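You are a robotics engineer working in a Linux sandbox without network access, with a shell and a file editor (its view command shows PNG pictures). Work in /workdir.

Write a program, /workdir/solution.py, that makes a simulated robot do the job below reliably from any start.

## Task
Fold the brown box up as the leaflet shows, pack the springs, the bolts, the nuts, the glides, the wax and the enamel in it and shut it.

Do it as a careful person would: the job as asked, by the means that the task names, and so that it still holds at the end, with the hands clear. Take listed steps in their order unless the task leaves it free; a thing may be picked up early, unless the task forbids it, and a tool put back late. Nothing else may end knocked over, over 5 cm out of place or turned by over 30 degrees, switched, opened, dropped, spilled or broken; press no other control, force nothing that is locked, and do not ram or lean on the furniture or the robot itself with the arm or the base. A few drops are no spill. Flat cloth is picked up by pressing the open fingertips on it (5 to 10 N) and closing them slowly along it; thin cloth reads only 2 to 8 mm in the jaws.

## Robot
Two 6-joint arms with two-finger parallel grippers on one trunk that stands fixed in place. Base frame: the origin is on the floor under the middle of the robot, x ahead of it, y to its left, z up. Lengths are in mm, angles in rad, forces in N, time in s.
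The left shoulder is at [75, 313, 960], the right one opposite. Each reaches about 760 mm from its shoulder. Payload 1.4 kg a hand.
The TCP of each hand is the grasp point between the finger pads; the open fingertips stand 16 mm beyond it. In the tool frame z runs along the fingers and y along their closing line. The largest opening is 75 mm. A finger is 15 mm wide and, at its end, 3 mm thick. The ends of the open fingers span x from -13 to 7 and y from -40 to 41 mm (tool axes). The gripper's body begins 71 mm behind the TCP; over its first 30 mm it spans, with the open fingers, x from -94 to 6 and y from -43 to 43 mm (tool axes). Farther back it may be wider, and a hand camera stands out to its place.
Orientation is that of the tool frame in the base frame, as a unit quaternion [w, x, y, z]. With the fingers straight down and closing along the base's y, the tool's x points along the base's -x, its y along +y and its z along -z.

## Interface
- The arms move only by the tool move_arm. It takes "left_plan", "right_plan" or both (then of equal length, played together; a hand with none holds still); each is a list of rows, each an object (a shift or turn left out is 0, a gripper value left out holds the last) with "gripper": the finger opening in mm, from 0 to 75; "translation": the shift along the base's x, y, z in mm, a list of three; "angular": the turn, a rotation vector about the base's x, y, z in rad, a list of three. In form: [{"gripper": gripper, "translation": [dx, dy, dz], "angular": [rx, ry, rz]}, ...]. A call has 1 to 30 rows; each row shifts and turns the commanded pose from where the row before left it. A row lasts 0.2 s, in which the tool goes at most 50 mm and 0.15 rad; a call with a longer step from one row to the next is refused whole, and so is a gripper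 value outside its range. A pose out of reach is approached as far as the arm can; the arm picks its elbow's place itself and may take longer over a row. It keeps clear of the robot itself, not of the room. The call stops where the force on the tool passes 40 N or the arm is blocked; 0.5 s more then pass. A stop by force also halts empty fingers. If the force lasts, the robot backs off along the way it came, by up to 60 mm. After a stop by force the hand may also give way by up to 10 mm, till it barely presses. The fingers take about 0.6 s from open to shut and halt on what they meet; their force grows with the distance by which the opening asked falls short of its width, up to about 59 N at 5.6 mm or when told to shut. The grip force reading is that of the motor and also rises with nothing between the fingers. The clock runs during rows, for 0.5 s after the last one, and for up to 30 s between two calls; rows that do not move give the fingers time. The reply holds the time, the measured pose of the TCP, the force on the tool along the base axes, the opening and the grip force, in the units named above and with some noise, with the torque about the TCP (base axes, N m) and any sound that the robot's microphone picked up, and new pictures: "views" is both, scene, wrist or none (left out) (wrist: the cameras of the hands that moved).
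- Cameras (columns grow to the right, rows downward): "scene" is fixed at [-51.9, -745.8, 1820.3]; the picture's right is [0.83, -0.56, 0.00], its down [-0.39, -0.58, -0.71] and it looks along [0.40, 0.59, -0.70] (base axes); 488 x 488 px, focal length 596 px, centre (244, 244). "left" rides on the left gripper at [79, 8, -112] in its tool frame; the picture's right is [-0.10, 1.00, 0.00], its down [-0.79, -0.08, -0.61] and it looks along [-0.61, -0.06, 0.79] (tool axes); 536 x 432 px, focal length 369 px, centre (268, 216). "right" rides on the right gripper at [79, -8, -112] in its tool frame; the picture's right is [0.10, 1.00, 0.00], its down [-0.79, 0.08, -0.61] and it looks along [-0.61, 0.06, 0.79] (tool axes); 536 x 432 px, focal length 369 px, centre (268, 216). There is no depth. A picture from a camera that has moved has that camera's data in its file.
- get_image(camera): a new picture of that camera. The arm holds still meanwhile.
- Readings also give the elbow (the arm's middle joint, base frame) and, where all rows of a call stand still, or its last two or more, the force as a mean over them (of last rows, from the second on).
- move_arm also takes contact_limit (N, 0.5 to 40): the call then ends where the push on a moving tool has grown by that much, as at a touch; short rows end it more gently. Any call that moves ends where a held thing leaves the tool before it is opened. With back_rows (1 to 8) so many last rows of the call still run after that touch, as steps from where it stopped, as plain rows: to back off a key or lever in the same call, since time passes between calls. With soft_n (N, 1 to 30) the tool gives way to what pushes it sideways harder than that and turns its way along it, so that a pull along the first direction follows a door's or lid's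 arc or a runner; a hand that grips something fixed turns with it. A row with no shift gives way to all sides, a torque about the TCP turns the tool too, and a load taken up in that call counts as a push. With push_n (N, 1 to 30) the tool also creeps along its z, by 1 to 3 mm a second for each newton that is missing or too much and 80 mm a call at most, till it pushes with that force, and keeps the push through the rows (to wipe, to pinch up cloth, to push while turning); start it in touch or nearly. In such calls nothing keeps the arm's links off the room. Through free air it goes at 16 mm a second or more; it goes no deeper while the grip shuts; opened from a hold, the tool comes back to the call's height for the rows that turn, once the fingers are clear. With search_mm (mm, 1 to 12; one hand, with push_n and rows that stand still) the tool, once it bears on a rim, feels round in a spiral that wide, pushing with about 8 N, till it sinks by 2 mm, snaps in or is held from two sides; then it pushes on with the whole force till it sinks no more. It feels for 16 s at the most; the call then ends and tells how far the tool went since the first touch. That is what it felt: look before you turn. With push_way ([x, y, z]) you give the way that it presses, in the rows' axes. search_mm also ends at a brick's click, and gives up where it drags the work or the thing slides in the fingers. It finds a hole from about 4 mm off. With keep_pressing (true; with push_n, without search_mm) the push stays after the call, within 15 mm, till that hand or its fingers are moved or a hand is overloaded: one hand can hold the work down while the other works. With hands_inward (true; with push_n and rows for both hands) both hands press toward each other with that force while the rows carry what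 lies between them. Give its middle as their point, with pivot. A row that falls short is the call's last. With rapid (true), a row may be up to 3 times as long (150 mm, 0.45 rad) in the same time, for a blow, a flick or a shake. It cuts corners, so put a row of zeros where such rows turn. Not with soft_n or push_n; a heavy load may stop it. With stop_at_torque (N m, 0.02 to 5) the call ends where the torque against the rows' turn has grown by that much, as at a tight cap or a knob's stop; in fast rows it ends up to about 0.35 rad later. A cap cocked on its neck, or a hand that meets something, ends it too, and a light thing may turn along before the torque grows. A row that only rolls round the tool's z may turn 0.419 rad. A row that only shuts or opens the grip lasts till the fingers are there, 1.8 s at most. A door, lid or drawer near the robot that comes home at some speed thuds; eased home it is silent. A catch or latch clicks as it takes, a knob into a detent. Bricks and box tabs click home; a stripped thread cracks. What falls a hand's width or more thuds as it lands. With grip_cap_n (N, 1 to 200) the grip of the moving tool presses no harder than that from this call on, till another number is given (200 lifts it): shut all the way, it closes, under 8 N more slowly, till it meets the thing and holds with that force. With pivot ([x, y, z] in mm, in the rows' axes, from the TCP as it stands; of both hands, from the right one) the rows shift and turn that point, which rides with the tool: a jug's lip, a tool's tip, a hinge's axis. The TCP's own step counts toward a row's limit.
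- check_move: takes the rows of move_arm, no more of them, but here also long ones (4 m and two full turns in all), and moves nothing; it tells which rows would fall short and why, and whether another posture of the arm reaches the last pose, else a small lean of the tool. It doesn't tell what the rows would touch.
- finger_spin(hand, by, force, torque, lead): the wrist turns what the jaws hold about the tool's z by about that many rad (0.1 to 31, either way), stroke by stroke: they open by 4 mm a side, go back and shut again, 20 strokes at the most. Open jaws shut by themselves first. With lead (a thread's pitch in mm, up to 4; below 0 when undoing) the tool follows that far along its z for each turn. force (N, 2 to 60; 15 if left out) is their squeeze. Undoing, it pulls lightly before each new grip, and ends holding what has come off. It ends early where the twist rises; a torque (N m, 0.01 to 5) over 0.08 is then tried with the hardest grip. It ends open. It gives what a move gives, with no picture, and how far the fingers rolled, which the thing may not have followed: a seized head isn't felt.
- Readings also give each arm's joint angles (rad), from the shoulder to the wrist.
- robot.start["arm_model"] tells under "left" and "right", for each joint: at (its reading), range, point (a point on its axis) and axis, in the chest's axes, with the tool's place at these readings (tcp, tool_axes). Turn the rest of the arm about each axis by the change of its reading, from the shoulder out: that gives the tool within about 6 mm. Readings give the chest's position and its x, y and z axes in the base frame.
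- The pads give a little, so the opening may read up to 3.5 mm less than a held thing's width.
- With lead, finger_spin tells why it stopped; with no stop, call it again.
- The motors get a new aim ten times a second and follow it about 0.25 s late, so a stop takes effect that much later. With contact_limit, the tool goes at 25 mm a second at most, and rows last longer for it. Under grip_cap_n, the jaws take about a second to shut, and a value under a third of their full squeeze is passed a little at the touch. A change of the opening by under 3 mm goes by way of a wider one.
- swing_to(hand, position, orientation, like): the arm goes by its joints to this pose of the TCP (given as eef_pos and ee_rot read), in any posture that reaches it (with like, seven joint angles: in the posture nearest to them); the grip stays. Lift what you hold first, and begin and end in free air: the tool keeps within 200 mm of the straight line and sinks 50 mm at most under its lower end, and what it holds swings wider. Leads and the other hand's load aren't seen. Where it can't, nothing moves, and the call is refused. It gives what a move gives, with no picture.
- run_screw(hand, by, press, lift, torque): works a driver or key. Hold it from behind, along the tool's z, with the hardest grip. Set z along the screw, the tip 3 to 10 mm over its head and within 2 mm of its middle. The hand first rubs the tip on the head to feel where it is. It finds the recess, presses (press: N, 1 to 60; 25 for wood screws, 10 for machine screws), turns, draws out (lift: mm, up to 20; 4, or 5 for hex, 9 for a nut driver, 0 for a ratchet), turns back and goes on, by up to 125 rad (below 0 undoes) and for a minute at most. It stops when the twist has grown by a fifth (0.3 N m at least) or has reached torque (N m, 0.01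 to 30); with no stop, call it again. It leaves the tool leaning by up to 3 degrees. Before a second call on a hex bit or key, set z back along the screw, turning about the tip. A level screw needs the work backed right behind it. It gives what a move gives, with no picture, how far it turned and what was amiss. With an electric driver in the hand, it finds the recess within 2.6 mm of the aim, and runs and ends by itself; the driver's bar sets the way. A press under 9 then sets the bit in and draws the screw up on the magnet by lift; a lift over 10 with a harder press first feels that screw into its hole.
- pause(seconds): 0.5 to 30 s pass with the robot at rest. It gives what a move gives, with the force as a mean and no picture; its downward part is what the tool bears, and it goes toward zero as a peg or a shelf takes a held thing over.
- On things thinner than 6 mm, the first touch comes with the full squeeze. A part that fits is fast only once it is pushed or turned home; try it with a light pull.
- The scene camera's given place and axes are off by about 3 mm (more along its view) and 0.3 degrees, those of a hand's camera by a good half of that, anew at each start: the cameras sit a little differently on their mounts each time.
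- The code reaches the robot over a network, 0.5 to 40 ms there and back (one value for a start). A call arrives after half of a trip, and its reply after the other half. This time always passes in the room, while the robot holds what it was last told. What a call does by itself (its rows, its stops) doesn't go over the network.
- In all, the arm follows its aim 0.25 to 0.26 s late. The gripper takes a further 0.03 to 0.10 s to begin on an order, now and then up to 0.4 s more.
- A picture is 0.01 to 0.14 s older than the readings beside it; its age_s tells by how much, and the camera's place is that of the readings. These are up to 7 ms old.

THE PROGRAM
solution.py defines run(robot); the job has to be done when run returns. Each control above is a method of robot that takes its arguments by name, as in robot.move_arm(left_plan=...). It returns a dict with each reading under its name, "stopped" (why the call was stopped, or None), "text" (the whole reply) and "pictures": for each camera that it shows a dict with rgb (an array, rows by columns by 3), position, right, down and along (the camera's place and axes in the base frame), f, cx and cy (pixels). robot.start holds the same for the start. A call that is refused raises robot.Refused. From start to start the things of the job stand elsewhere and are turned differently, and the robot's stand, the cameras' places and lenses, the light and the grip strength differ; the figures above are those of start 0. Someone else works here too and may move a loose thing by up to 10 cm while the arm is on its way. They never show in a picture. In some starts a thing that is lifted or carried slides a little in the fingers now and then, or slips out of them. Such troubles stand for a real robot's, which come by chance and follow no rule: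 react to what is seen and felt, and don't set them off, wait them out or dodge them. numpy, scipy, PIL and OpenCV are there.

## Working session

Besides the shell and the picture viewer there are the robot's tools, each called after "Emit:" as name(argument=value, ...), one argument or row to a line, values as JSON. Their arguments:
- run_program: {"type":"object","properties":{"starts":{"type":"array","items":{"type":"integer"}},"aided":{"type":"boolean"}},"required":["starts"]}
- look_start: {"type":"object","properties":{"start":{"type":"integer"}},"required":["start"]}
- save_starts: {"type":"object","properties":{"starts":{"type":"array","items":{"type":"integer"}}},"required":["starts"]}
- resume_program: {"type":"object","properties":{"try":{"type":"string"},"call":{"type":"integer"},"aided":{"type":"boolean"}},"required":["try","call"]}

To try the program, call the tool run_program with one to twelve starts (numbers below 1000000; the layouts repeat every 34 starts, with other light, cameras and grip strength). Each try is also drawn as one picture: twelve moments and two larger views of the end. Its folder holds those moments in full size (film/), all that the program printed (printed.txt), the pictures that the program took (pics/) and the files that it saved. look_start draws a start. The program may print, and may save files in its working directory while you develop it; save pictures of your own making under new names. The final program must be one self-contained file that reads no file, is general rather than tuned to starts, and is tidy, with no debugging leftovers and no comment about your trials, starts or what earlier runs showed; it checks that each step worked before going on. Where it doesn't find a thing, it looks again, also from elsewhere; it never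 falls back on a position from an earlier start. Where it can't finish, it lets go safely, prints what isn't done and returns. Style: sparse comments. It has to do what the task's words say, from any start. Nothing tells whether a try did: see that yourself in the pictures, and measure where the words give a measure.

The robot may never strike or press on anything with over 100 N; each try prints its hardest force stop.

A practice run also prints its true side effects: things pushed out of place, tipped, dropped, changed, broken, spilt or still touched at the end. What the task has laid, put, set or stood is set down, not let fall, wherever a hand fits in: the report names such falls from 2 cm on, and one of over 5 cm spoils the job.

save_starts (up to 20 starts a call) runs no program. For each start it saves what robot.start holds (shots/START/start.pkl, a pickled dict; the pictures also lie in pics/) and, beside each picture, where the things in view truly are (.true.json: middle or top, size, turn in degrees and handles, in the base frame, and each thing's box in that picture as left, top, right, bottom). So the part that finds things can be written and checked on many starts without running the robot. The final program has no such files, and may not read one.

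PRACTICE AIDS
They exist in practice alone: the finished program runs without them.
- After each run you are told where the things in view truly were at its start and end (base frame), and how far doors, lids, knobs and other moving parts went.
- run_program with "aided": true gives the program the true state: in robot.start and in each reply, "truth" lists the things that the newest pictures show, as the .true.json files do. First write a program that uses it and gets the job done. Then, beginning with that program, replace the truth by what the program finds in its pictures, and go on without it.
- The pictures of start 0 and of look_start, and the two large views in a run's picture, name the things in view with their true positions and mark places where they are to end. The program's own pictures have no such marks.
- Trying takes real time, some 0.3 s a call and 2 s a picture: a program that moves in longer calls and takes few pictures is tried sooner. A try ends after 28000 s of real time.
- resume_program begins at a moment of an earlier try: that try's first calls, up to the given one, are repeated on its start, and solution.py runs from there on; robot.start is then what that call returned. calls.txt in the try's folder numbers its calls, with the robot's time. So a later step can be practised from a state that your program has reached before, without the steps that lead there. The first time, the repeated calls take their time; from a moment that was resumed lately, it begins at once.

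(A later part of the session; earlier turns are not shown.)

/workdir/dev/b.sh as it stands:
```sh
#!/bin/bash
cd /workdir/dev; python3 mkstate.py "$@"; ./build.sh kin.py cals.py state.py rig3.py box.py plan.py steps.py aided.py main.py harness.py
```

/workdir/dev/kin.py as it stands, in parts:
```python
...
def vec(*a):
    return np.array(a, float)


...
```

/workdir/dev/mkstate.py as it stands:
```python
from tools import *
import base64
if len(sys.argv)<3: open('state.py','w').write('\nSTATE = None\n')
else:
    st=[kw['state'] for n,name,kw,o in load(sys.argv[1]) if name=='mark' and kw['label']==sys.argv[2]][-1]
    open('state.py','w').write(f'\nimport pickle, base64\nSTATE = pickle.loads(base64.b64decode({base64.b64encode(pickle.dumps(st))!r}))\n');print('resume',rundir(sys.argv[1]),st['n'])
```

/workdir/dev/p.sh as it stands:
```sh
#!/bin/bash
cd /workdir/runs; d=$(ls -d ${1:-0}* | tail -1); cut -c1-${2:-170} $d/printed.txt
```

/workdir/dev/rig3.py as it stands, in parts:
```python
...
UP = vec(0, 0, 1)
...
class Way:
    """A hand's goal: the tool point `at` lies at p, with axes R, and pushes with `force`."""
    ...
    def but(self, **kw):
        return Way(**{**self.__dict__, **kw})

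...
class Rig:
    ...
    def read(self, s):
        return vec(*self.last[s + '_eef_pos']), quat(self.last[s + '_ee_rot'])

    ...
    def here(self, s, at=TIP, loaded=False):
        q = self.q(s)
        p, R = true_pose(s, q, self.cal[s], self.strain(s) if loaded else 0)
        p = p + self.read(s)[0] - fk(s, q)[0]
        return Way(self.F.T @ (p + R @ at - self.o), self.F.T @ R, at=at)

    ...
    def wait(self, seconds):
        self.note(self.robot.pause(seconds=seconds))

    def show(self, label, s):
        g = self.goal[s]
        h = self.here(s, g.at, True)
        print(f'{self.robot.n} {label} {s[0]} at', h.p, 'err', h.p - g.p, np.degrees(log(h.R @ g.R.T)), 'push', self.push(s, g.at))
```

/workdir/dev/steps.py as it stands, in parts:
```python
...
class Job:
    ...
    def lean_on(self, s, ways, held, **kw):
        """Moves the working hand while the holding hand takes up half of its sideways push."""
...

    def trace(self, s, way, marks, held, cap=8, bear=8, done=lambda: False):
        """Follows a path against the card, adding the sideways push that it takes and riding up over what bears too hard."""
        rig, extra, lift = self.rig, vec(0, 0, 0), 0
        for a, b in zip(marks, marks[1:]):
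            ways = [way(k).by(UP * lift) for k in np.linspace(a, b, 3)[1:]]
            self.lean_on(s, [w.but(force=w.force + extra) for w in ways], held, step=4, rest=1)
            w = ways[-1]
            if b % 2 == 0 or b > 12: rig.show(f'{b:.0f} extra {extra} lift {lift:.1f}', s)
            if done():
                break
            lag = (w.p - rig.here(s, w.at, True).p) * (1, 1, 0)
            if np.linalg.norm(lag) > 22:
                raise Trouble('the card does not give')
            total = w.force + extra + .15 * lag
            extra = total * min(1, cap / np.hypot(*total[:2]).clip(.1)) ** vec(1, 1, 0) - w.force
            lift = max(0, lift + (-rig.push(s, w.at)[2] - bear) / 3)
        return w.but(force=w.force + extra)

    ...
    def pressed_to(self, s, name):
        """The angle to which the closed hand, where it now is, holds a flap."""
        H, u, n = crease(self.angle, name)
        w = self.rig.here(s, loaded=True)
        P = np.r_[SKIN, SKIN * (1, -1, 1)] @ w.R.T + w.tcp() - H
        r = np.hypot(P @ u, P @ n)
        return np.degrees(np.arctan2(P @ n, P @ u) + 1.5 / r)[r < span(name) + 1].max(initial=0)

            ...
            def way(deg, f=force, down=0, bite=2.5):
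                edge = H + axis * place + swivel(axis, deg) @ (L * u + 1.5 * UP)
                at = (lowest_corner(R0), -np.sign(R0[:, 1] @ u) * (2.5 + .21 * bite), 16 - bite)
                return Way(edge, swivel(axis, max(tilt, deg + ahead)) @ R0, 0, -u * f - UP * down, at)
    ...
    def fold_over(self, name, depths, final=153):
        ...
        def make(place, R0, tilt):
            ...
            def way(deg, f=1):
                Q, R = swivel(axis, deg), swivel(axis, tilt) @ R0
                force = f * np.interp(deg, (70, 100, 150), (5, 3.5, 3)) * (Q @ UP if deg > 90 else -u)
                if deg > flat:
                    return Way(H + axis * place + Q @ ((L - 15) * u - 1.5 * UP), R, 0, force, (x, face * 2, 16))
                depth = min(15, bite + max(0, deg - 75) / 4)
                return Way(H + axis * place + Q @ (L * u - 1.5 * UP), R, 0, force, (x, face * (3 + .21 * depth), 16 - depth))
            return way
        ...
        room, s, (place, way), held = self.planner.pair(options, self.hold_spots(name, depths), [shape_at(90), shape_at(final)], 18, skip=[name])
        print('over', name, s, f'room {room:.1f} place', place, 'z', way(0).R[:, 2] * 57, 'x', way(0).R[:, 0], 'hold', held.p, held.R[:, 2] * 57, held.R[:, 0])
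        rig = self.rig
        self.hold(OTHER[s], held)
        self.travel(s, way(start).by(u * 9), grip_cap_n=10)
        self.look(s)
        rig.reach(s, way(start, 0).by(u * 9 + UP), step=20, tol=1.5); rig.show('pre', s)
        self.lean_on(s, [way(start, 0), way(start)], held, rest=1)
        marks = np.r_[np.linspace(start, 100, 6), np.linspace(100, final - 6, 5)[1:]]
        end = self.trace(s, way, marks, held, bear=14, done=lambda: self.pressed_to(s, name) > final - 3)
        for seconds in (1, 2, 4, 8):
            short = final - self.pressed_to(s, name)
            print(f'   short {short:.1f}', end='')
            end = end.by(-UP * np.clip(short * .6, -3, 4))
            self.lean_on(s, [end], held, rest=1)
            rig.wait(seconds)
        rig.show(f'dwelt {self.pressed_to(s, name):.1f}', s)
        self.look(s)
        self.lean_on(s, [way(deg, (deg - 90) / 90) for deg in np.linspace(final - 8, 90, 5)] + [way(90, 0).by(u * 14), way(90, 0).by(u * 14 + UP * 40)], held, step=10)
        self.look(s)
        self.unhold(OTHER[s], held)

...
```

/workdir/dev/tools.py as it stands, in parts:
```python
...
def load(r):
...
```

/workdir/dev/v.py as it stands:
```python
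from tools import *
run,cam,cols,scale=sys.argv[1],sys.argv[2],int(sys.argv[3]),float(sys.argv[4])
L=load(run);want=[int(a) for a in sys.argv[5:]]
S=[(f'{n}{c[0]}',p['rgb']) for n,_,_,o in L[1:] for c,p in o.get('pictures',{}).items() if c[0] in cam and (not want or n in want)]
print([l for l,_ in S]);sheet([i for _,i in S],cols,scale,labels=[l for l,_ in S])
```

```bash
cd /workdir/dev; python3 - <<'EOF'
s=open('steps.py').read()
s=s.replace("""                    return Way(H + axis * place + Q @ ((L - 15) * u - 1.5 * UP), R, 0, force, (x, face * 2, 16))
                depth = min(15, bite + max(0, deg - 75) / 4)
                return Way(H + axis * place + Q @ (L * u - 1.5 * UP), R, 0, force, (x, face * (3 + .21 * depth), 16 - depth))""",
"""                    return Way(H + axis * place + Q @ ((L - np.interp(deg - flat, (5, 30), (bite, 15))) * u - 1.5 * UP), R, 0, force, (x, face * 3, 16))
                return Way(H + axis * place + Q @ (L * u - 1.5 * UP), R, 0, force, (x, face * (3 + .21 * bite), 16 - bite))""")
a=s.index("        marks = np.r_[np.linspace(start, 100, 6)")
b=s.index("        rig.show(f'dwelt")
s=s[:a]+'''        now, extra, dwell = start, vec(0, 0, 0), [8, 4, 2, 1]
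        for _ in range(28):
            deg = min(final, now + 13)
            ways = [way(k) for k in ((now + deg) / 2, deg)]
            self.lean_on(s, [w.but(force=w.force + extra) for w in ways], held, step=4, rest=1)
            if self.pressed_to(s, name) > final - 3:
                rig.wait(dwell.pop())
            w, now = ways[-1], max(start, self.pressed_to(s, name))
            rig.show(f'{deg:.0f} now {now:.0f} extra {extra}', s)
            if not dwell:
                break
            total = w.force + extra + (w.p - rig.here(s, w.at, True).p) * (.15, .15, 1.5 * (now > 115))
            extra = np.r_[total[:2] * min(1, 10 / np.hypot(*total[:2])), np.clip(total[2], -15, 3)] - w.force
'''+s[b:]
s=s.replace(", done=lambda: False):","):").replace("            if done():\n                break\n","")
open('steps.py','w').write(s)
EOF
./b.sh 047 flap_over
```

```text
resume /workdir/runs/047_start1 418
```

Emit:
resume_program(
  try="047_start1",
  call=418,
  aided=true,
)

```text
start 1: the program ran to its end; ended at 1455 s after 117 calls; force stops 0; side effects: none; picture: runs/050_start1/film.png
truly, at the start (base frame, mm): brown box middle [410.0, 52.0, 752.0], turned -180.0 degrees; springs middle [481.0, 409.0, 758.0], turned 53.0 degrees; brown box inside top [410.0, 50.0, 754.0], turned -180.0 degrees; bolts middle [496.0, 303.0, 761.0], turned -168.0 degrees; nuts middle [306.0, 376.0, 760.0], turned -105.0 degrees; glides middle [439.0, -501.0, 750.0], turned 39.0 degrees; wax middle [327.0, -497.0, 749.0], turned 58.0 degrees; enamel middle [229.0, -350.0, 756.0], turned 42.0 degrees; brown box right side middle [282.0, 52.0, 752.0], turned to 0.0 degrees (shut 90.0, open 0.0); brown box right front ear middle [282.0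, 174.0, 752.0], turned to -0.0 degrees (shut 90.0, open 0.0); brown box right back ear middle [282.0, -71.0, 752.0], turned to 0.0 degrees (shut 90.0, open 0.0); brown box front wall middle [410.0, 175.0, 752.0], turned to -0.0 degrees (shut 90.0, open 0.0); brown box lid flap middle [410.0, -303.0, 752.0], turned to 0.0 degrees (shut 90.0, open 0.0); brown box wall top middle [410.0, 205.0, 752.0], turned to 0.0 degrees (shut 90.0, open 0.0); brown box inner wall middle [410.0, 234.0, 752.0], turned to 0.0 degrees (shut 90.0, open 0.0); packing board middle [410.0, -30.0, 745.0], turned -90.0 degrees
truly, at the end (base frame, mm): brown box middle [415.0, 57.0, 752.0], turned -178.0 degrees; springs middle [481.0, 410.0, 758.0], turned 53.0 degrees; bolts middle [496.0, 303.0, 761.0], turned -168.0 degrees; nuts middle [306.0, 376.0, 760.0], turned -105.0 degrees; glides middle [439.0, -501.0, 750.0], turned 39.0 degrees; enamel middle [228.0, -350.0, 755.0], turned 42.0 degrees; brown box lid flap middle [413.0, 123.0, 922.0], turned to -6.3 degrees (shut 90.0, open 0.0); brown box lid middle [416.0, 30.0, 857.0], turned to 62.6 degrees (shut 90.0, open 0.0); brown box back wall middle [418.0, -42.0, 779.0], turned to 83.2 degrees (shut 90.0, open 0.0); packing board middle [410.0, -29.0, 745.0], turned -90.0 degrees; brown box right lid wing middle [319.0, 42.0, 841.0], turned to 91.9 degrees (shut 90.0, open 0.0); brown box wall top middle [413.0, 151.0, 805.0], turned to 91.0 degrees (shut 90.0, open 0.0); brown box front wall middle [413.0, 154.0, 779.0], turned to 89.5 degrees (shut 90.0, open 0.0); brown box right side middle [314.0, 55.0, 779.0], turned to 91.2 degrees (shut 90.0, open 0.0); box leaflet middle [739.0, 38.0, 873.0], turned -94.0 degrees
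truly, parts that move: brown box right side turns from 90 (shut) to 0 (open) degrees: 0 at the start, 0 to 91.2 on the way, 91.2 at the end; brown box right front ear turns from 90 (shut) to 0 (open) degrees: -0 at the start, -0 to 90.6 on the way, 90.6 at the end; brown box right back ear turns from 90 (shut) to 0 (open) degrees: 0 at the start, 0 to 88.7 on the way, 88.6 at the end; brown box front wall turns from 90 (shut) to 0 (open) degrees: -0 at the start, -0 to 90.5 on the way, 89.5 at the end; brown box lid flap turns from 90 (shut) to 0 (open) degrees: 0 at the start, -31.9 to 83.4 on the way, -6.3 at the end; brown box wall top turns from 90 (shut) to 0 (open) degrees: 0 at the start, 0 to 91 on the way, 91 at the end; brown box inner wall turns from 90 (shut) to 0 (open) degrees: 0 at the start, 0 to 89.7 on the way, 88.3 at the end; brown box lid turns from 90 (shut) to 0 (open) degrees: 0.1 at the start, -5.5 to 92.6 on the way, 62.6 at the end
0 2 {}
499 look [414.0, 57.0, 752.0] -179.0 0 {'lid': -2.3}
== checkpoint lift 499
front hold 15 [ 0.  92.5 56.6] [  0.  -24.1 -51.7] [-1.  0.  0.]
beside 15.0
502 pre r at [  30.3 -332.6   68.1] err [ -3.7 -14.9 -12.4] [-6.  -0.4  1.8] push [1.9 6.5 3.3]
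503 60 r at [  25.  -212.6  203.1] err [ 1.   2.7 -1. ] [-0.   0.2  0.1] push [ 0.1 -2.2  2.7]
504 look [415.0, 59.0, 752.0] -178.0 0 {'lid': 28.9}
505 95 r at [  6.  -80.1 218.9] err [ 0.   3.6 -0.2] [0.4 0.1 0.2] push [ 0.2 -1.7  1.7]
506 look [415.0, 59.0, 752.0] -178.0 0 {'back': 62.3, 'lid': 41.4}
507 130 r at [  6.1  -5.6 160.7] err [0.1 4.4 0.6] [0.3 0.1 0.4] push [ 0.9 -1.3  0.8]
508 look [415.0, 58.0, 752.0] -178.0 0 {'back': 87.8, 'lid': 44.0, 'far back ear': 89.5}
509 145 r at [  6.6 -15.8 116.8] err [0.6 8.4 9.7] [ 2.3  0.8 -0.1] push [ 0.5 -0.5 -3.1]
510 look [415.0, 58.0, 752.0] -178.0 0 {'back': 90.4, 'lid': 61.2}
511 156 r at [  5.2 -20.2 119.6] err [-0.8 22.2 39.2] [9.6 2.3 0.4] push [  0.4  -0.4 -13. ]
512 look [415.0, 58.0, 752.0] -178.0 0 {'back': 89.2, 'lid': 69.4, 'flap': 83.4}
514 161 r at [  6.8 -15.9 112.5] err [ 0.8 24.4 36.9] [9.5 1.6 0.9] push [  0.8  -1.7 -12.2]
515 look [415.0, 58.0, 752.0] -178.0 0 {'front': 89.5, 'back': 90.5, 'lid': 86.0, 'flap': 42.1}
517 in r at [  6.4 -13.5 112.4] err [ 0.4 26.8 36.9] [9.  1.6 0.7] push [ 1.3  3.1 -9. ]
517 in l at [ 2.1 50.3 94.3] err [  2.1 -27.4   6.2] [-6.6 -0.   0.5] push [0.5 0.1 0.9]
518 look [415.0, 58.0, 752.0] -178.0 0 {}
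519 in r at [  7.  -10.8 110.4] err [ 1.  28.3 38.8] [9.4 1.8 0.6] push [  1.4   4.4 -10.4]
519 in l at [ 6.1 53.8 80.9] err [  6.1 -27.6   4.9] [-7.  -0.5  0.3] push [0.1 0.4 1.1]
520 look [415.0, 58.0, 752.0] -178.0 0 {}
521 in r at [  7.5  -7.5 108.6] err [ 1.5 30.6 40.6] [9.8 1.8 0.4] push [  1.5   4.6 -11.2]
521 in l at [ 6.9 55.3 70.9] err [  6.9 -28.7   5.8] [-7.  -0.8  0.3] push [0.  0.5 1. ]
522 look [415.0, 58.0, 752.0] -178.0 0 {}
524 look [415.0, 58.0, 752.0] -178.0 0 {'lid': 86.7, 'flap': 33.9}
525 shut r at [ 7.9 -5.3 94.7] err [ 1.9 31.3 38.6] [ 9.5  1.9 -0.4] push [  1.3  -0.6 -19.4]
526 look [415.0, 58.0, 752.0] -178.0 0 {}
527 press l at [-1.2 68.3 56.9] err [-1.2 -1.7  0.8] [-0.4  0.2 -0.2] push [ 0.2  0.4 -3.7]
528 look [415.0, 58.0, 752.0] -178.0 0 {'back': 87.6, 'lid': 92.0, 'flap': -14.1}
531 look [415.0, 58.0, 752.0] -178.0 0 {'flap': -31.9}
533 look [415.0, 57.0, 752.0] -178.0 0 {'back': 83.2, 'lid': 62.6, 'flap': -6.3}
535 look [415.0, 57.0, 752.0] -178.0 0 {}
== checkpoint shut 535
```

```bash
cd /workdir/dev; ./p.sh 050 150 | sed -n '12,52p'
```

```text
455 pre r at [-152.  -255.    12.1] err [-1.7 -0.  -0.2] [ 0.1 -0.2  0.3] push [-0.2 -0.6  2.3]
457 28 now 42 extra [0. 0. 0.] r at [-133.7 -253.9   20.6] err [ 4.3  1.1 -0.5] [-0.2 -0.8 -0. ] push [ 4.3 -1.   5.1]
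458 55 now 63 extra [-0.6 -0.2  0. ] r at [-119.6 -254.    37.3] err [ 4.6  1.  -0.4] [ 0.  -0.3  0.1] push [ 4.1 -0.8  2.6]
459 76 now 77 extra [-1.3 -0.3  0. ] r at [-109.4 -254.5   43.5] err [-0.2  0.5 -1.7] [0.2 0.2 0.2] push [ 3.3 -1.7  4.6]
460 90 now 85 extra [-1.3 -0.4  0. ] r at [-102.9 -254.3   45.2] err [-4.1  0.7 -1.6] [-0.3  1.3  0.4] push [ 3.6 -1.3  4.4]
461 98 now 100 extra [-0.7 -0.5  0. ] r at [ -90.2 -253.9   46.9] err [1.7 1.1 0.4] [-0.1  0.5  0.1] push [ 3.4 -0.2 -1.1]
462 113 now 111 extra [-1.  -0.7  0. ] r at [ -86.  -254.    33.5] err [-1.2  1.   0. ] [-0.2  1.1  0.3] push [ 3.  -0.5 -1.8]
463 124 now 112 extra [-0.8 -0.8  0. ] r at [ -88.  -255.5   27.3] err [-7.8 -0.5 -1.3] [-0.3  2.   0.6] push [ 3.3 -1.  -0.1]
464 125 now 118 extra [ 0.4 -0.7  0. ] r at [ -85.  -255.5   27.3] err [-5.1 -0.5 -0.9] [-0.6  1.6  0.5] push [ 4.2 -0.6 -0.8]
465 131 now 129 extra [ 1.2 -0.7  1.3] r at [ -79.4 -255.4   25.2] err [-1.3 -0.4 -0.3] [-0.6  0.9  0.4] push [ 4.3 -0.2 -0.6]
466 142 now 143 extra [ 1.4 -0.6  1.8] r at [ -73.1 -255.3   21.1] err [ 0.7 -0.3  0. ] [-0.7  0.5  0.3] push [ 3.7  0.  -0.6]
468 156 now 157 extra [ 1.3 -0.5  1.8] r at [ -68.8 -255.2   14.8] err [ 1.  -0.2 -0.3] [-0.5  0.1  0.2] push [ 2.7 -0.3  0. ]
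470 156 now 158 extra [ 1.1 -0.5  2.3] r at [ -67.4 -254.9   15. ] err [ 2.4  0.1 -0.2] [-0.5  0.2  0.2] push [ 2.6 -0.2  0.1]
472 156 now 157 extra [ 0.8 -0.5  2.6] r at [ -67.  -254.7   15.6] err [2.9 0.3 0.5] [-0.5  0.1  0.2] push [ 2.2  0.  -1. ]
474 156 now 157 extra [ 0.3 -0.6  1.9] r at [ -67.5 -254.5   15.3] err [2.3 0.5 0.2] [-0.4 -0.1  0.3] push [ 1.7 -0.3 -0.5]
474 dwelt 157.4 r at [ -67.5 -254.5   15.3] err [2.3 0.5 0.2] [-0.4 -0.1  0.3] push [ 1.7 -0.3 -0.5]
475 look [415.0, 60.0, 752.0] -179.0 0 {'near wing': 154.6}
477 look [415.0, 60.0, 753.0] -179.0 0 {'near wing': 92.6}
== checkpoint redo 479
front hold 15 [ 0.  92.5 56.6] [  0.  -24.1 -51.7] [-1.  0.  0.]
beside 15.0
486 look [415.0, 60.0, 752.0] -179.0 0 {'front': 90.5, 'top': 89.5, 'inner': 89.7}
489 pre r at [ -96.  -261.5   30.3] err [-0.4  0.5 -1.9] [-0.1  0.1  0.2] push [-0.   0.7  2.9]
grip 2.3
491 lift r at [ -95.2 -225.4  110.7] err [ 0.4 -1.  -0.4] [-0.8 -0.  -0.4] push [0.1 0.5 0.1]
492 look [415.0, 59.0, 756.0] -179.0 2 {'top': 90.3, 'inner': 88.9, 'lid': 7.4}
493 lift r at [ -95.8 -157.1  161.7] err [ 0.  -4.7  1.5] [-1.9  0.3 -0.6] push [ 0.1  1.1 -1.7]
494 look [415.0, 58.0, 756.0] -179.0 2 {}
499 look [414.0, 57.0, 752.0] -179.0 0 {'lid': -2.3}
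== checkpoint lift 499
front hold 15 [ 0.  92.5 56.6] [  0.  -24.1 -51.7] [-1.  0.  0.]
beside 15.0
502 pre r at [  30.3 -332.6   68.1] err [ -3.7 -14.9 -12.4] [-6.  -0.4  1.8] push [1.9 6.5 3.3]
503 60 r at [  25.  -212.6  203.1] err [ 1.   2.7 -1. ] [-0.   0.2  0.1] push [ 0.1 -2.2  2.7]
504 look [415.0, 59.0, 752.0] -178.0 0 {'lid': 28.9}
505 95 r at [  6.  -80.1 218.9] err [ 0.   3.6 -0.2] [0.4 0.1 0.2] push [ 0.2 -1.7  1.7]
506 look [415.0, 59.0, 752.0] -178.0 0 {'back': 62.3, 'lid': 41.4}
507 130 r at [  6.1  -5.6 160.7] err [0.1 4.4 0.6] [0.3 0.1 0.4] push [ 0.9 -1.3  0.8]
508 look [415.0, 58.0, 752.0] -178.0 0 {'back': 87.8, 'lid': 44.0, 'far back ear': 89.5}
509 145 r at [  6.6 -15.8 116.8] err [0.6 8.4 9.7] [ 2.3  0.8 -0.1] push [ 0.5 -0.5 -3.1]
510 look [415.0, 58.0, 752.0] -178.0 0 {'back': 90.4, 'lid': 61.2}
```

```bash
cd /workdir/dev; python3 - <<'EOF'
from tools import *
L=load('050')
for n,name,kw,o in L:
    if n in (492,494,499,504,506) and o.get('truth'):
        print(n,{t['name'][10:]:(t['now'],t['centre']) for t in o['truth'] if 'now' in t and ('lid' in t['name'] or 'back wall' in t['name'])})
EOF
python3 v.py 050 s 4 0.66 494 499 504 508 510 512 522 535
```

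```text
492 {'right lid wing': (92.2, [322.0, -160.0, 846.0]), 'lid': (7.4, [418.0, -166.0, 827.0]), 'lid flap': (73.9, [419.0, -239.0, 894.0])}
494 {'right lid wing': (91.7, [321.0, -102.0, 895.0]), 'lid': (7.4, [417.0, -117.0, 881.0]), 'lid flap': (73.9, [418.0, -148.0, 976.0])}
499 {'right lid wing': (92.3, [322.0, -181.0, 805.0])}
504 {'lid flap': (73.8, [420.0, -138.0, 966.0]), 'lid': (28.9, [420.0, -117.0, 868.0]), 'right lid wing': (92.3, [323.0, -102.0, 880.0]), 'left lid wing': (96.1, [514.0, -97.0, 880.0])}
506 {'lid flap': (73.8, [416.0, 3.0, 978.0]), 'lid': (41.4, [418.0, -41.0, 888.0]), 'left lid wing': (96.1, [512.0, -17.0, 887.0]), 'right lid wing': (92.3, [321.0, -22.0, 887.0]), 'back wall': (62.3, [418.0, -50.0, 776.0])}
['494s', '499s', '504s', '508s', '510s', '512s', '522s', '535s']
```

View /workdir/pics/m.png

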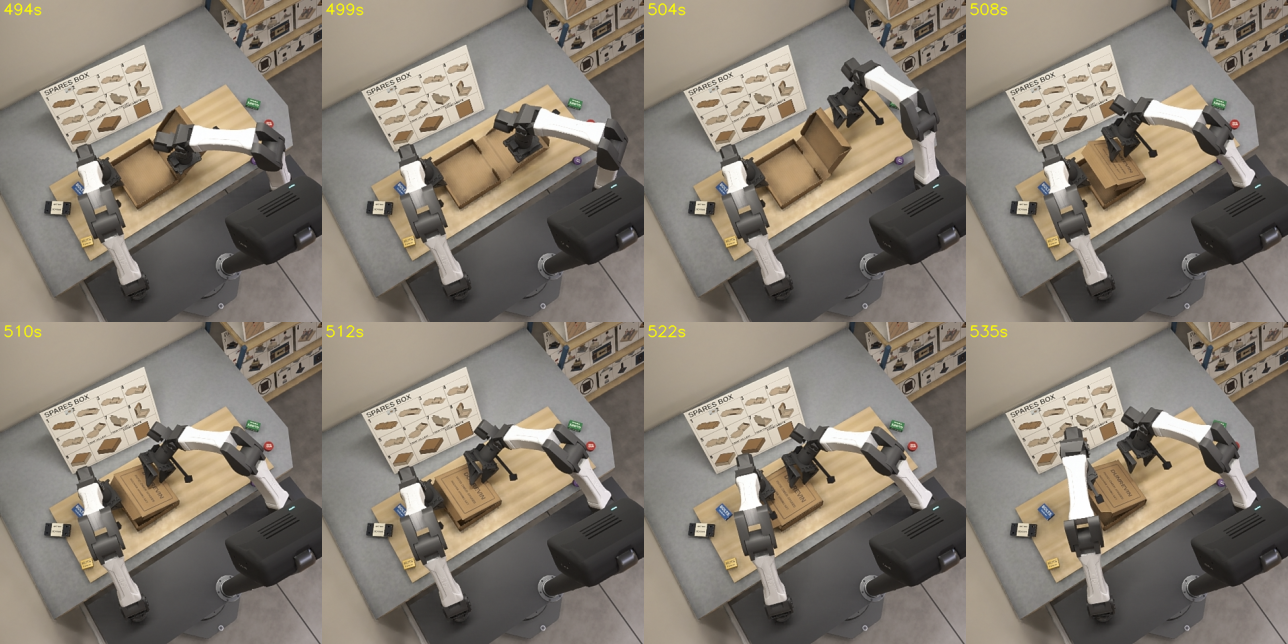

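```bash
cd /workdir; ls; ls dev; wc -l dev/*.py; ls runs | tail -8
```

```text
__pycache__
dev
pics
runs
shots
solution.py
start0
aided.py
b.sh
box.py
build.sh
cal_004_start1.pkl
cal_004_start11.pkl
cals.py
d1.py
d2.py
dry.py
exp1.py
exp2.py
exp3.py
exp4.py
exp5.py
exp6.py
exp7.py
exp8.py
exp9.py
exp_cal.py
exp_grip.py
fit0.py
fold1.py
hand.py
harness.py
kin.py
main.py
mkstate.py
mock.py
mont.py
p.sh
plan.py
raw.py
rect.py
rig0.py
rig1.py
rig2.py
rig3.py
rigmod.py
state.py
steps.py
t1.py
t10.py
t11.py
t2.py
t3.py
t4.py
t5.py
t6.py
t7.py
t8.py
t9.py
tools.py
v.py
    40 dev/aided.py
   124 dev/box.py
     2 dev/cals.py
     5 dev/d1.py
     6 dev/d2.py
    18 dev/dry.py
    24 dev/exp1.py
    20 dev/exp2.py
     9 dev/exp3.py
    47 dev/exp4.py
    47 dev/exp5.py
    45 dev/exp6.py
    13 dev/exp7.py
    55 dev/exp8.py
    44 dev/exp9.py
    29 dev/exp_cal.py
    21 dev/exp_grip.py
    85 dev/fit0.py
   122 dev/fold1.py
    24 dev/hand.py
    62 dev/harness.py
    76 dev/kin.py
    36 dev/main.py
     6 dev/mkstate.py
    31 dev/mock.py
    14 dev/mont.py
    90 dev/plan.py
    16 dev/raw.py
    16 dev/rect.py
    40 dev/rig0.py
   128 dev/rig1.py
   163 dev/rig2.py
   208 dev/rig3.py
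   181 dev/rigmod.py
     3 dev/state.py
   460 dev/steps.py
    19 dev/t1.py
     5 dev/t10.py
    22 dev/t11.py
    38 dev/t2.py
    20 dev/t3.py
    36 dev/t4.py
    21 dev/t5.py
    26 dev/t6.py
    40 dev/t7.py
     4 dev/t8.py
    21 dev/t9.py
    25 dev/tools.py
     5 dev/v.py
  2592 total
043_start1
044_start1
045_start1
046_start1
047_start1
048_start1
049_start1
050_start1
```

```bash
cd /workdir/dev; cat rig3.py box.py
```

```text
FLEX = vec(0, 0.03, 0.11, 0.33, 0.53, 0)
PLAY = vec(0, 0.11, 0.15, 0.14, 0.12, 0)
MASSES = vec(1.2, 1.0, 0.45, 0.4, 0.7) * 9.81e-3
STIFF = vec(200, 330, 300, 12, 12, 9)
STICK = np.radians([.13, .25, .2, .5, .42, .55])
TIP = vec(0, 0, 16)
UP = vec(0, 0, 1)
OTHER = {'left': 'right', 'right': 'left'}


class Trouble(Exception):
    pass


def true_pose(side, q, x, load=0):
    """Where the tool truly is, given joint readings, the arm's calibration x and outside torques."""
    pts, axes, p, R = chain(side, q)
    cs = np.array([(pts[1] + pts[2]) / 2, (pts[2] + pts[3]) / 2, (pts[3] + pts[4]) / 2, pts[4] + R[:, 2] * 20, pts[4] + R @ vec(5, 0, 70)])
    t = np.zeros(6)
    for j in range(1, 6):
        d = MASSES[j - 1:] @ (cs[j - 1:] - pts[j])
        t[j] = d[0] * axes[j][1] - d[1] * axes[j][0]
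    t = t - load
    p, R = fk(side, q + np.radians(x[:6] + FLEX * t + PLAY * np.tanh(t / .05)))
    B = turn(np.radians(x[9:12]))
    o = vec(60, 300 * SIGN[side], 920)
    return B @ (p - o) + o + x[6:9], B @ R


def unit(v):
    return np.asarray(v, float) / np.linalg.norm(v)


def aim(z, x):
    z = unit(z)
    x = unit(vec(*x) - z * (z @ x))
    return np.array([x, np.cross(z, x), z]).T


def swivel(axis, deg):
    return turn(np.asarray(axis) * np.radians(deg))


def level(deg):
    return vec(np.cos(np.radians(deg)), np.sin(np.radians(deg)), 0)


class Way:
    """A hand's goal: the tool point `at` lies at p, with axes R, and pushes with `force`."""

    def __init__(self, p, R, grip=None, force=(0, 0, 0), at=TIP):
        self.p, self.R, self.grip, self.force, self.at = vec(*p), R, grip, vec(*force), vec(*at)

    def but(self, **kw):
        return Way(**{**self.__dict__, **kw})

    def by(self, d):
        return self.but(p=self.p + d)

    def slack(self):
        return self.but(force=(0, 0, 0))

    def tcp(self):
        return self.p - self.R @ self.at


class Rig:
    """Both arms, moved in a working frame with origin o and axes F."""

    def __init__(self, robot):
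        self.robot = robot
        self.last = robot.start
        self.cal = {s: np.zeros(18) for s in SIGN}
        self.o, self.F = vec(0, 0, 0), np.eye(3)
        self.cmd = {s: self.read(s) for s in SIGN}
        self.aim = {s: self.q(s) for s in SIGN}
        self.drag = {s: np.zeros(6) for s in SIGN}
        self.goal = {}
        self.sounds, self.slipped = [], False

    def read(self, s):
        return vec(*self.last[s + '_eef_pos']), quat(self.last[s + '_ee_rot'])

    def q(self, s):
        return np.delete(self.last[s + '_joint angles'], 2)

    def strain(self, s):
        return STIFF * (ik(s, *self.cmd[s])[0] - ik(s, *self.read(s))[0] - self.drag[s])

    def here(self, s, at=TIP, loaded=False):
        q = self.q(s)
        p, R = true_pose(s, q, self.cal[s], self.strain(s) if loaded else 0)
        p = p + self.read(s)[0] - fk(s, q)[0]
        return Way(self.F.T @ (p + R @ at - self.o), self.F.T @ R, at=at)

    def push(self, s, at=TIP):
        """The force that the tool exerts, from how far the joints trail their aims."""
        pts, axes, p, R = chain(s, self.q(s))
        doubt = STIFF * np.maximum(STICK, .004)
        J = np.cross(axes, p + R @ at - pts) / 1000
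        return self.F.T @ np.linalg.lstsq(J / doubt[:, None], self.strain(s) / doubt, rcond=None)[0]

    def joints(self, s, w, rounds=3):
        """Joint readings at which the hand is truly at w, the torques for its push, and the margin of reach."""
        R = self.F @ w.R
        p = self.F @ w.tcp() + self.o
        pr, Rr = p, R
        for _ in range(rounds):
            q = ik(s, pr, Rr)[0]
            pts, axes, p0, R0 = chain(s, q)
            tau = (np.cross(p0 + R0 @ w.at - pts, self.F @ w.force) * axes).sum(1) / 1000
            pt, Rt = true_pose(s, q, self.cal[s], tau)
            pr, Rr = p - (pt - p0), R0 @ Rt.T @ R
        q, m = ik(s, pr, Rr)
        return q, tau, m

    def command(self, s, w):
        q, tau, m = self.joints(s, w)
        if m < 0:
            print('  REACH', s, w.p, np.degrees(q), round(m, 2))
        if w is not self.goal.get(s):
            self.drag[s] = np.clip(self.drag[s] + 4 * (q - self.aim[s]), -STICK, STICK)
        self.aim[s], self.goal[s] = q, w
        return fk(s, q + tau / STIFF + self.drag[s])

    def guard(self, stations):
        """Refuses a move on which the arms would come too near each other."""
        now = {s: self.q(s) for s in SIGN}
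        least = min(10, ball_gap(*[arm_balls(s, now[s]) for s in SIGN]) - 3)
        for station in stations:
            then = {**now, **{s: self.joints(s, w, 1)[0] for s, w in station.items()}}
            for k in (.33, .67, 1):
                if ball_gap(*[arm_balls(s, now[s] + k * (then[s] - now[s])) for s in SIGN]) < least:
                    raise Trouble('the arms would meet')
            now = then

    def go(self, goals, step=35, rot=.12, rest=0, views='none', **kw):
        """Moves the hands through their lists of ways; False if the move ended early."""
        goals = {s: g if isinstance(g, list) else [g] for s, g in goals.items()}
        plans, passed = {s: [] for s in goals}, {s: [self.cmd[s]] for s in goals}
        count = max(len(g) for g in goals.values())
        self.guard([{s: g[min(k, len(g) - 1)] for s, g in goals.items()} for k in range(count)])
        for k in range(count):
            legs = {}
            for s, g in goals.items():
                w = g[min(k, len(g) - 1)]
                p, R = self.command(s, w)
                legs[s] = p - self.cmd[s][0], log(R @ self.cmd[s][1].T), w.grip
                self.cmd[s] = p, R
            n = int(max(1, *[np.ceil(max(np.linalg.norm(d) / step, np.linalg.norm(a) / rot)) for d, a, _ in legs.values()]))
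            for s, (d, a, grip) in legs.items():
                row = {'translation': (d / n).tolist(), 'angular': (a / n).tolist()}
                plans[s] += [row if grip is None else {**row, 'gripper': float(grip)}] * n
                p, R = passed[s][-1]
                passed[s] += [(p + d * (j + 1) / n, turn(a * (j + 1) / n) @ R) for j in range(n)]
        n = len(plans[s]) + rest
        for i in range(0, n, 30):
            rows = {s + '_plan': (p + [{}] * rest)[i:i + 30] for s, p in plans.items()}
            self.note(self.robot.move_arm(**rows, views=views if i + 30 >= n else 'none', **kw))
            short = [k for k in self.last if 'out of reach' in k]
            if self.last['stopped'] or short:
                print('  STOP', (self.last['stopped'] or '')[:70], [(k, self.last[k]) for k in short])
                self.slipped = 'held thing' in (self.last['stopped'] or '')
                done = i + int(re.search(r'row (\d+)', self.last['stopped'])[1]) if self.slipped else 0
                for s in SIGN:
                    self.pin(s, passed[s][min(done, len(passed[s]) - 1)] if self.slipped and s in goals else self.read(s))
                return False
        return True

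    def note(self, reply):
        self.last = reply
        self.sounds += re.findall('[a-z]+', str(reply.get('heard', '')))

    def pin(self, s, pose):
        """A stop leaves the commanded pose unknown; a swing to a stated pose close by settles it."""
        for p, R in (pose, self.read(s), (self.read(s)[0] + 3 * UP, self.read(s)[1])):
            try:
                self.note(self.robot.swing_to(hand=s, position=p.tolist(), orientation=np.roll(Rot.from_matrix(R).as_quat(), 1).tolist(), like=self.last[s + '_joint angles']))
            except self.robot.Refused as e:
                print('  refused', s, e)
                continue
            if not self.last['stopped']:
                self.cmd[s] = p, R
                return
        self.cmd[s] = self.read(s)

    def reach(self, s, ways, tol=1., **kw):
        """Goes to a pose in free air and works off what joint friction leaves."""
        ok = self.go({s: ways}, rest=3, **kw)
        w = self.goal[s]
        for _ in range(3):
            if not ok or abs(w.p - self.here(s, w.at).p).max() < tol:
                break
            e = self.aim[s] - ik(s, *self.read(s))[0]
            fresh = np.where(e * self.drag[s] > 0, self.drag[s] + e, np.sign(e) * STICK * .8)
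            self.drag[s] = np.where(abs(e) > vec(1, 1, 1.5, 2.5, 2.5, 5) * 1e-3, fresh, self.drag[s])
            ok = self.go({s: w}, rest=2)
        return ok

    def wait(self, seconds):
        self.note(self.robot.pause(seconds=seconds))

    def show(self, label, s):
        g = self.goal[s]
        h = self.here(s, g.at, True)
        print(f'{self.robot.n} {label} {s[0]} at', h.p, 'err', h.p - g.p, np.degrees(log(h.R @ g.R.T)), 'push', self.push(s, g.at))


def both_halves(half):
    return half + [(-x, y) for x, y in half[::-1]]


def blank():
    """name: parent, hinge point, outward direction and outline, as the blank lies flat."""
    parts = {'base': (None, (0, 0), (0, 1), both_halves([(101.6, -96.6), (101.6, 96.3)])),
             'front': ('base', (0, 96.3), (0, 1), both_halves([(101, 96.3), (101, 149.5)])),
             'top': ('front', (0, 149.5), (0, 1), both_halves([(98.5, 149.5), (98, 156.3)])),
             'inner': ('top', (0, 156.3), (0, 1), both_halves([(97.8, 156.3), (96.8, 206.3)])),
             'back': ('base', (0, -96.6), (0, -1), both_halves([(101, -149.7), (101, -96.6)])),
             'lid': ('back', (0, -149.7), (0, -1), both_halves([(97, -332.5), (97, -149.7)])),
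             'flap': ('lid', (0, -332.5), (0, -1), both_halves([(81, -378), (92, -332.5)]))}
    for side, m in (('near', -1), ('far', 1)):
        def mirrored(points, n=1):
            return [(m * x, n * y) for x, y in points][::m * n]
        parts[side] = ('base', (m * 101.6, 0), (m, 0), mirrored([(101.6, -93.3), (154.7, -93.3), (154.7, 93.3), (101.6, 93.3)]))
        for end, n in (('front', 1), ('back', -1)):
            parts[f'{side} {end} ear'] = (side, (m * 128, n * 93.3), (0, n), mirrored([(104, 93.3), (152.8, 93.3), (152.8, 132), (142.3, 153.1), (104, 153.1)], n))
        parts[side + ' wing'] = ('lid', (m * 97, -255), (m, 0), mirrored([(97, -325.8), (142.3, -310), (142.4, -204), (122.8, -176.5), (108, -163), (97, -156)]))
    return {k: (p, vec(*h, 1.5), vec(*u, 0), np.array(o, float)) for k, (p, h, u, o) in parts.items()}


PARTS = blank()


def frames(angles):
    """Each panel's rotation and shift from the flat blank, for crease angles in degrees."""
    out = {}
    for name, (parent, hinge, u, _) in PARTS.items():
        if parent is None:
            out[name] = np.eye(3), np.zeros(3)
        else:
            R, t = out[parent]
            Q = swivel(np.cross(u, UP), angles[name])
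            out[name] = R @ Q, R @ (hinge - Q @ hinge) + t
    return out


def crease(angles, name):
    """A crease's middle, its flap's direction when unfolded, and the direction that the flap first moves in."""
    parent, hinge, u, _ = PARTS[name]
    R, t = frames(angles)[parent]
    return R @ hinge + t, R @ u, R @ UP


def span(name):
    _, hinge, u, outline = PARTS[name]
    return ((outline - hinge[:2]) @ u[:2]).max()


def grid(xs, ys, zs):
    return np.stack(np.meshgrid(xs, ys, zs), -1).reshape(-1, 3)


FINGER_RIBS = ((16, -6, 3), (6, -16, 5), (-6, -28, 7.5), (-18, -40, 10), (-30, -52, 14), (-45, -82, 20), (-60, -92, 25))
FINGER = np.array([(x, y, z) for z, back, thick in FINGER_RIBS for x in np.linspace(back, 6, 2 + int(-back / 22)) for y in (0, thick)])
PALM = np.r_[grid(np.linspace(-94, 6, 6), np.linspace(-45, 45, 5), (-71, -101)),
             [(-44 + 36 * np.cos(a), 36 * np.sin(a), z) for a in np.arange(8) * np.pi / 4 for z in (-122, -144)],
             grid((25, 48), (0,), (-110,)), grid((67, 99), (-22, 0, 22), (-102, -134))]
HAND_BALLS = np.array([(-6, 0, 0, 18), (-22, 0, -38, 30), (-62, 0, -55, 32), (-44, 0, -125, 42), (35, 0, -110, 14), (60, 0, -114, 14), (83, 0, -118, 24)]
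                      + [(x, y, -85, 33) for x in (-20, -68) for y in (-20, 20)])


def hand_cloud(grip):
    f = FINGER + (0, (grip or 0) / 2, 0)
    f[:, 1] = np.minimum(f[:, 1], 52)
    return np.r_[f, f * (1, -1, 1), PALM]


def arm_balls(side, q, grip=0):
    """Balls (x, y, z, radius) that cover an arm."""
    (_, shoulder, elbow, wrist, roll, _), axes, p, R = chain(side, q)
    across, motor = axes[1], axes[4] * SIGN[side]
    along = turn(across * FORE_BEND) @ unit(wrist - elbow)
    balls = [(*shoulder + (elbow - shoulder) * k, 34) for k in (.4, .55, .7, .85)]
    balls += [(*p + across * k, 36) for p in (elbow, (elbow + wrist - along * 170) / 2, wrist - along * 170) for k in (-20, 20)]
    balls += [(*wrist - along * k, 34) for k in (35, 70, 105, 140)]
    balls += [(*wrist, 42), (*(wrist + roll) / 2 + motor * 30, 40)] + [(*roll + motor * k, 37) for k in (0, 35, 70)]
    hand = HAND_BALLS + (0, 0, 0, (grip or 0) / 3) * (HAND_BALLS[:, 2:3] > -60)
    return np.r_[balls, np.c_[hand[:, :3] @ R.T + p, hand[:, 3]]]


def ball_gap(a, b):
    return (cdist(a[:, :3], b[:, :3]) - a[:, 3:] - b[:, 3]).min()


def panel_gap(points, placed, skip=()):
    gap = 1e3
    for name, (R, t) in placed.items():
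        if name not in skip:
            outline = PARTS[name][3]
            P = (points - t) @ R
            d = np.maximum(np.maximum((*outline.min(0), 0) - P, P - (*outline.max(0), 3)), 0)
            gap = min(gap, np.sqrt((d * d).sum(1).min()))
    return gap


def finger_skin():
    z, back, thick = np.array(FINGER_RIBS[::-1], float).T
    return np.array([(x, y, h) for h in np.arange(16, -50, -2.) for x in np.linspace(np.interp(h, z, back), 6, 5) for y in (0, np.interp(h, z, thick))])


SKIN = finger_skin()


def within(outline, P):
    edge = np.roll(outline, -1, 0) - outline
    side = edge[:, 0] * (P[:, 1, None] - outline[:, 1]) - edge[:, 1] * (P[:, 0, None] - outline[:, 0])
    return (side >= 0).all(1) | (side <= 0).all(1)


def touching(placed, name, spot, R, force, face=1, grip=0):
    """The way in which a hand, a fingertip over a spot of the flat blank, bears on that panel's outer (1) or inner (-1) face."""
    Q, t = placed[name]
    skin, tip = np.r_[SKIN, SKIN * (1, -1, 1)], TIP
    if grip:
        finger = np.sign(R[2, 1])
        skin, tip = (SKIN + (0, grip / 2, 0)) * (1, finger, 1), TIP + (0, finger * grip / 2, 0)
    P = (skin - tip) @ R.T @ Q + (*spot, 0)
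    k = np.argmax(np.where(within(PARTS[name][3], P), P[:, 2] * face, -1e3))
    return Way(Q @ (*P[k, :2], 1.5 - 1.5 * face) + t, R, grip, Q[:, 2] * face * force, skin[k])
```

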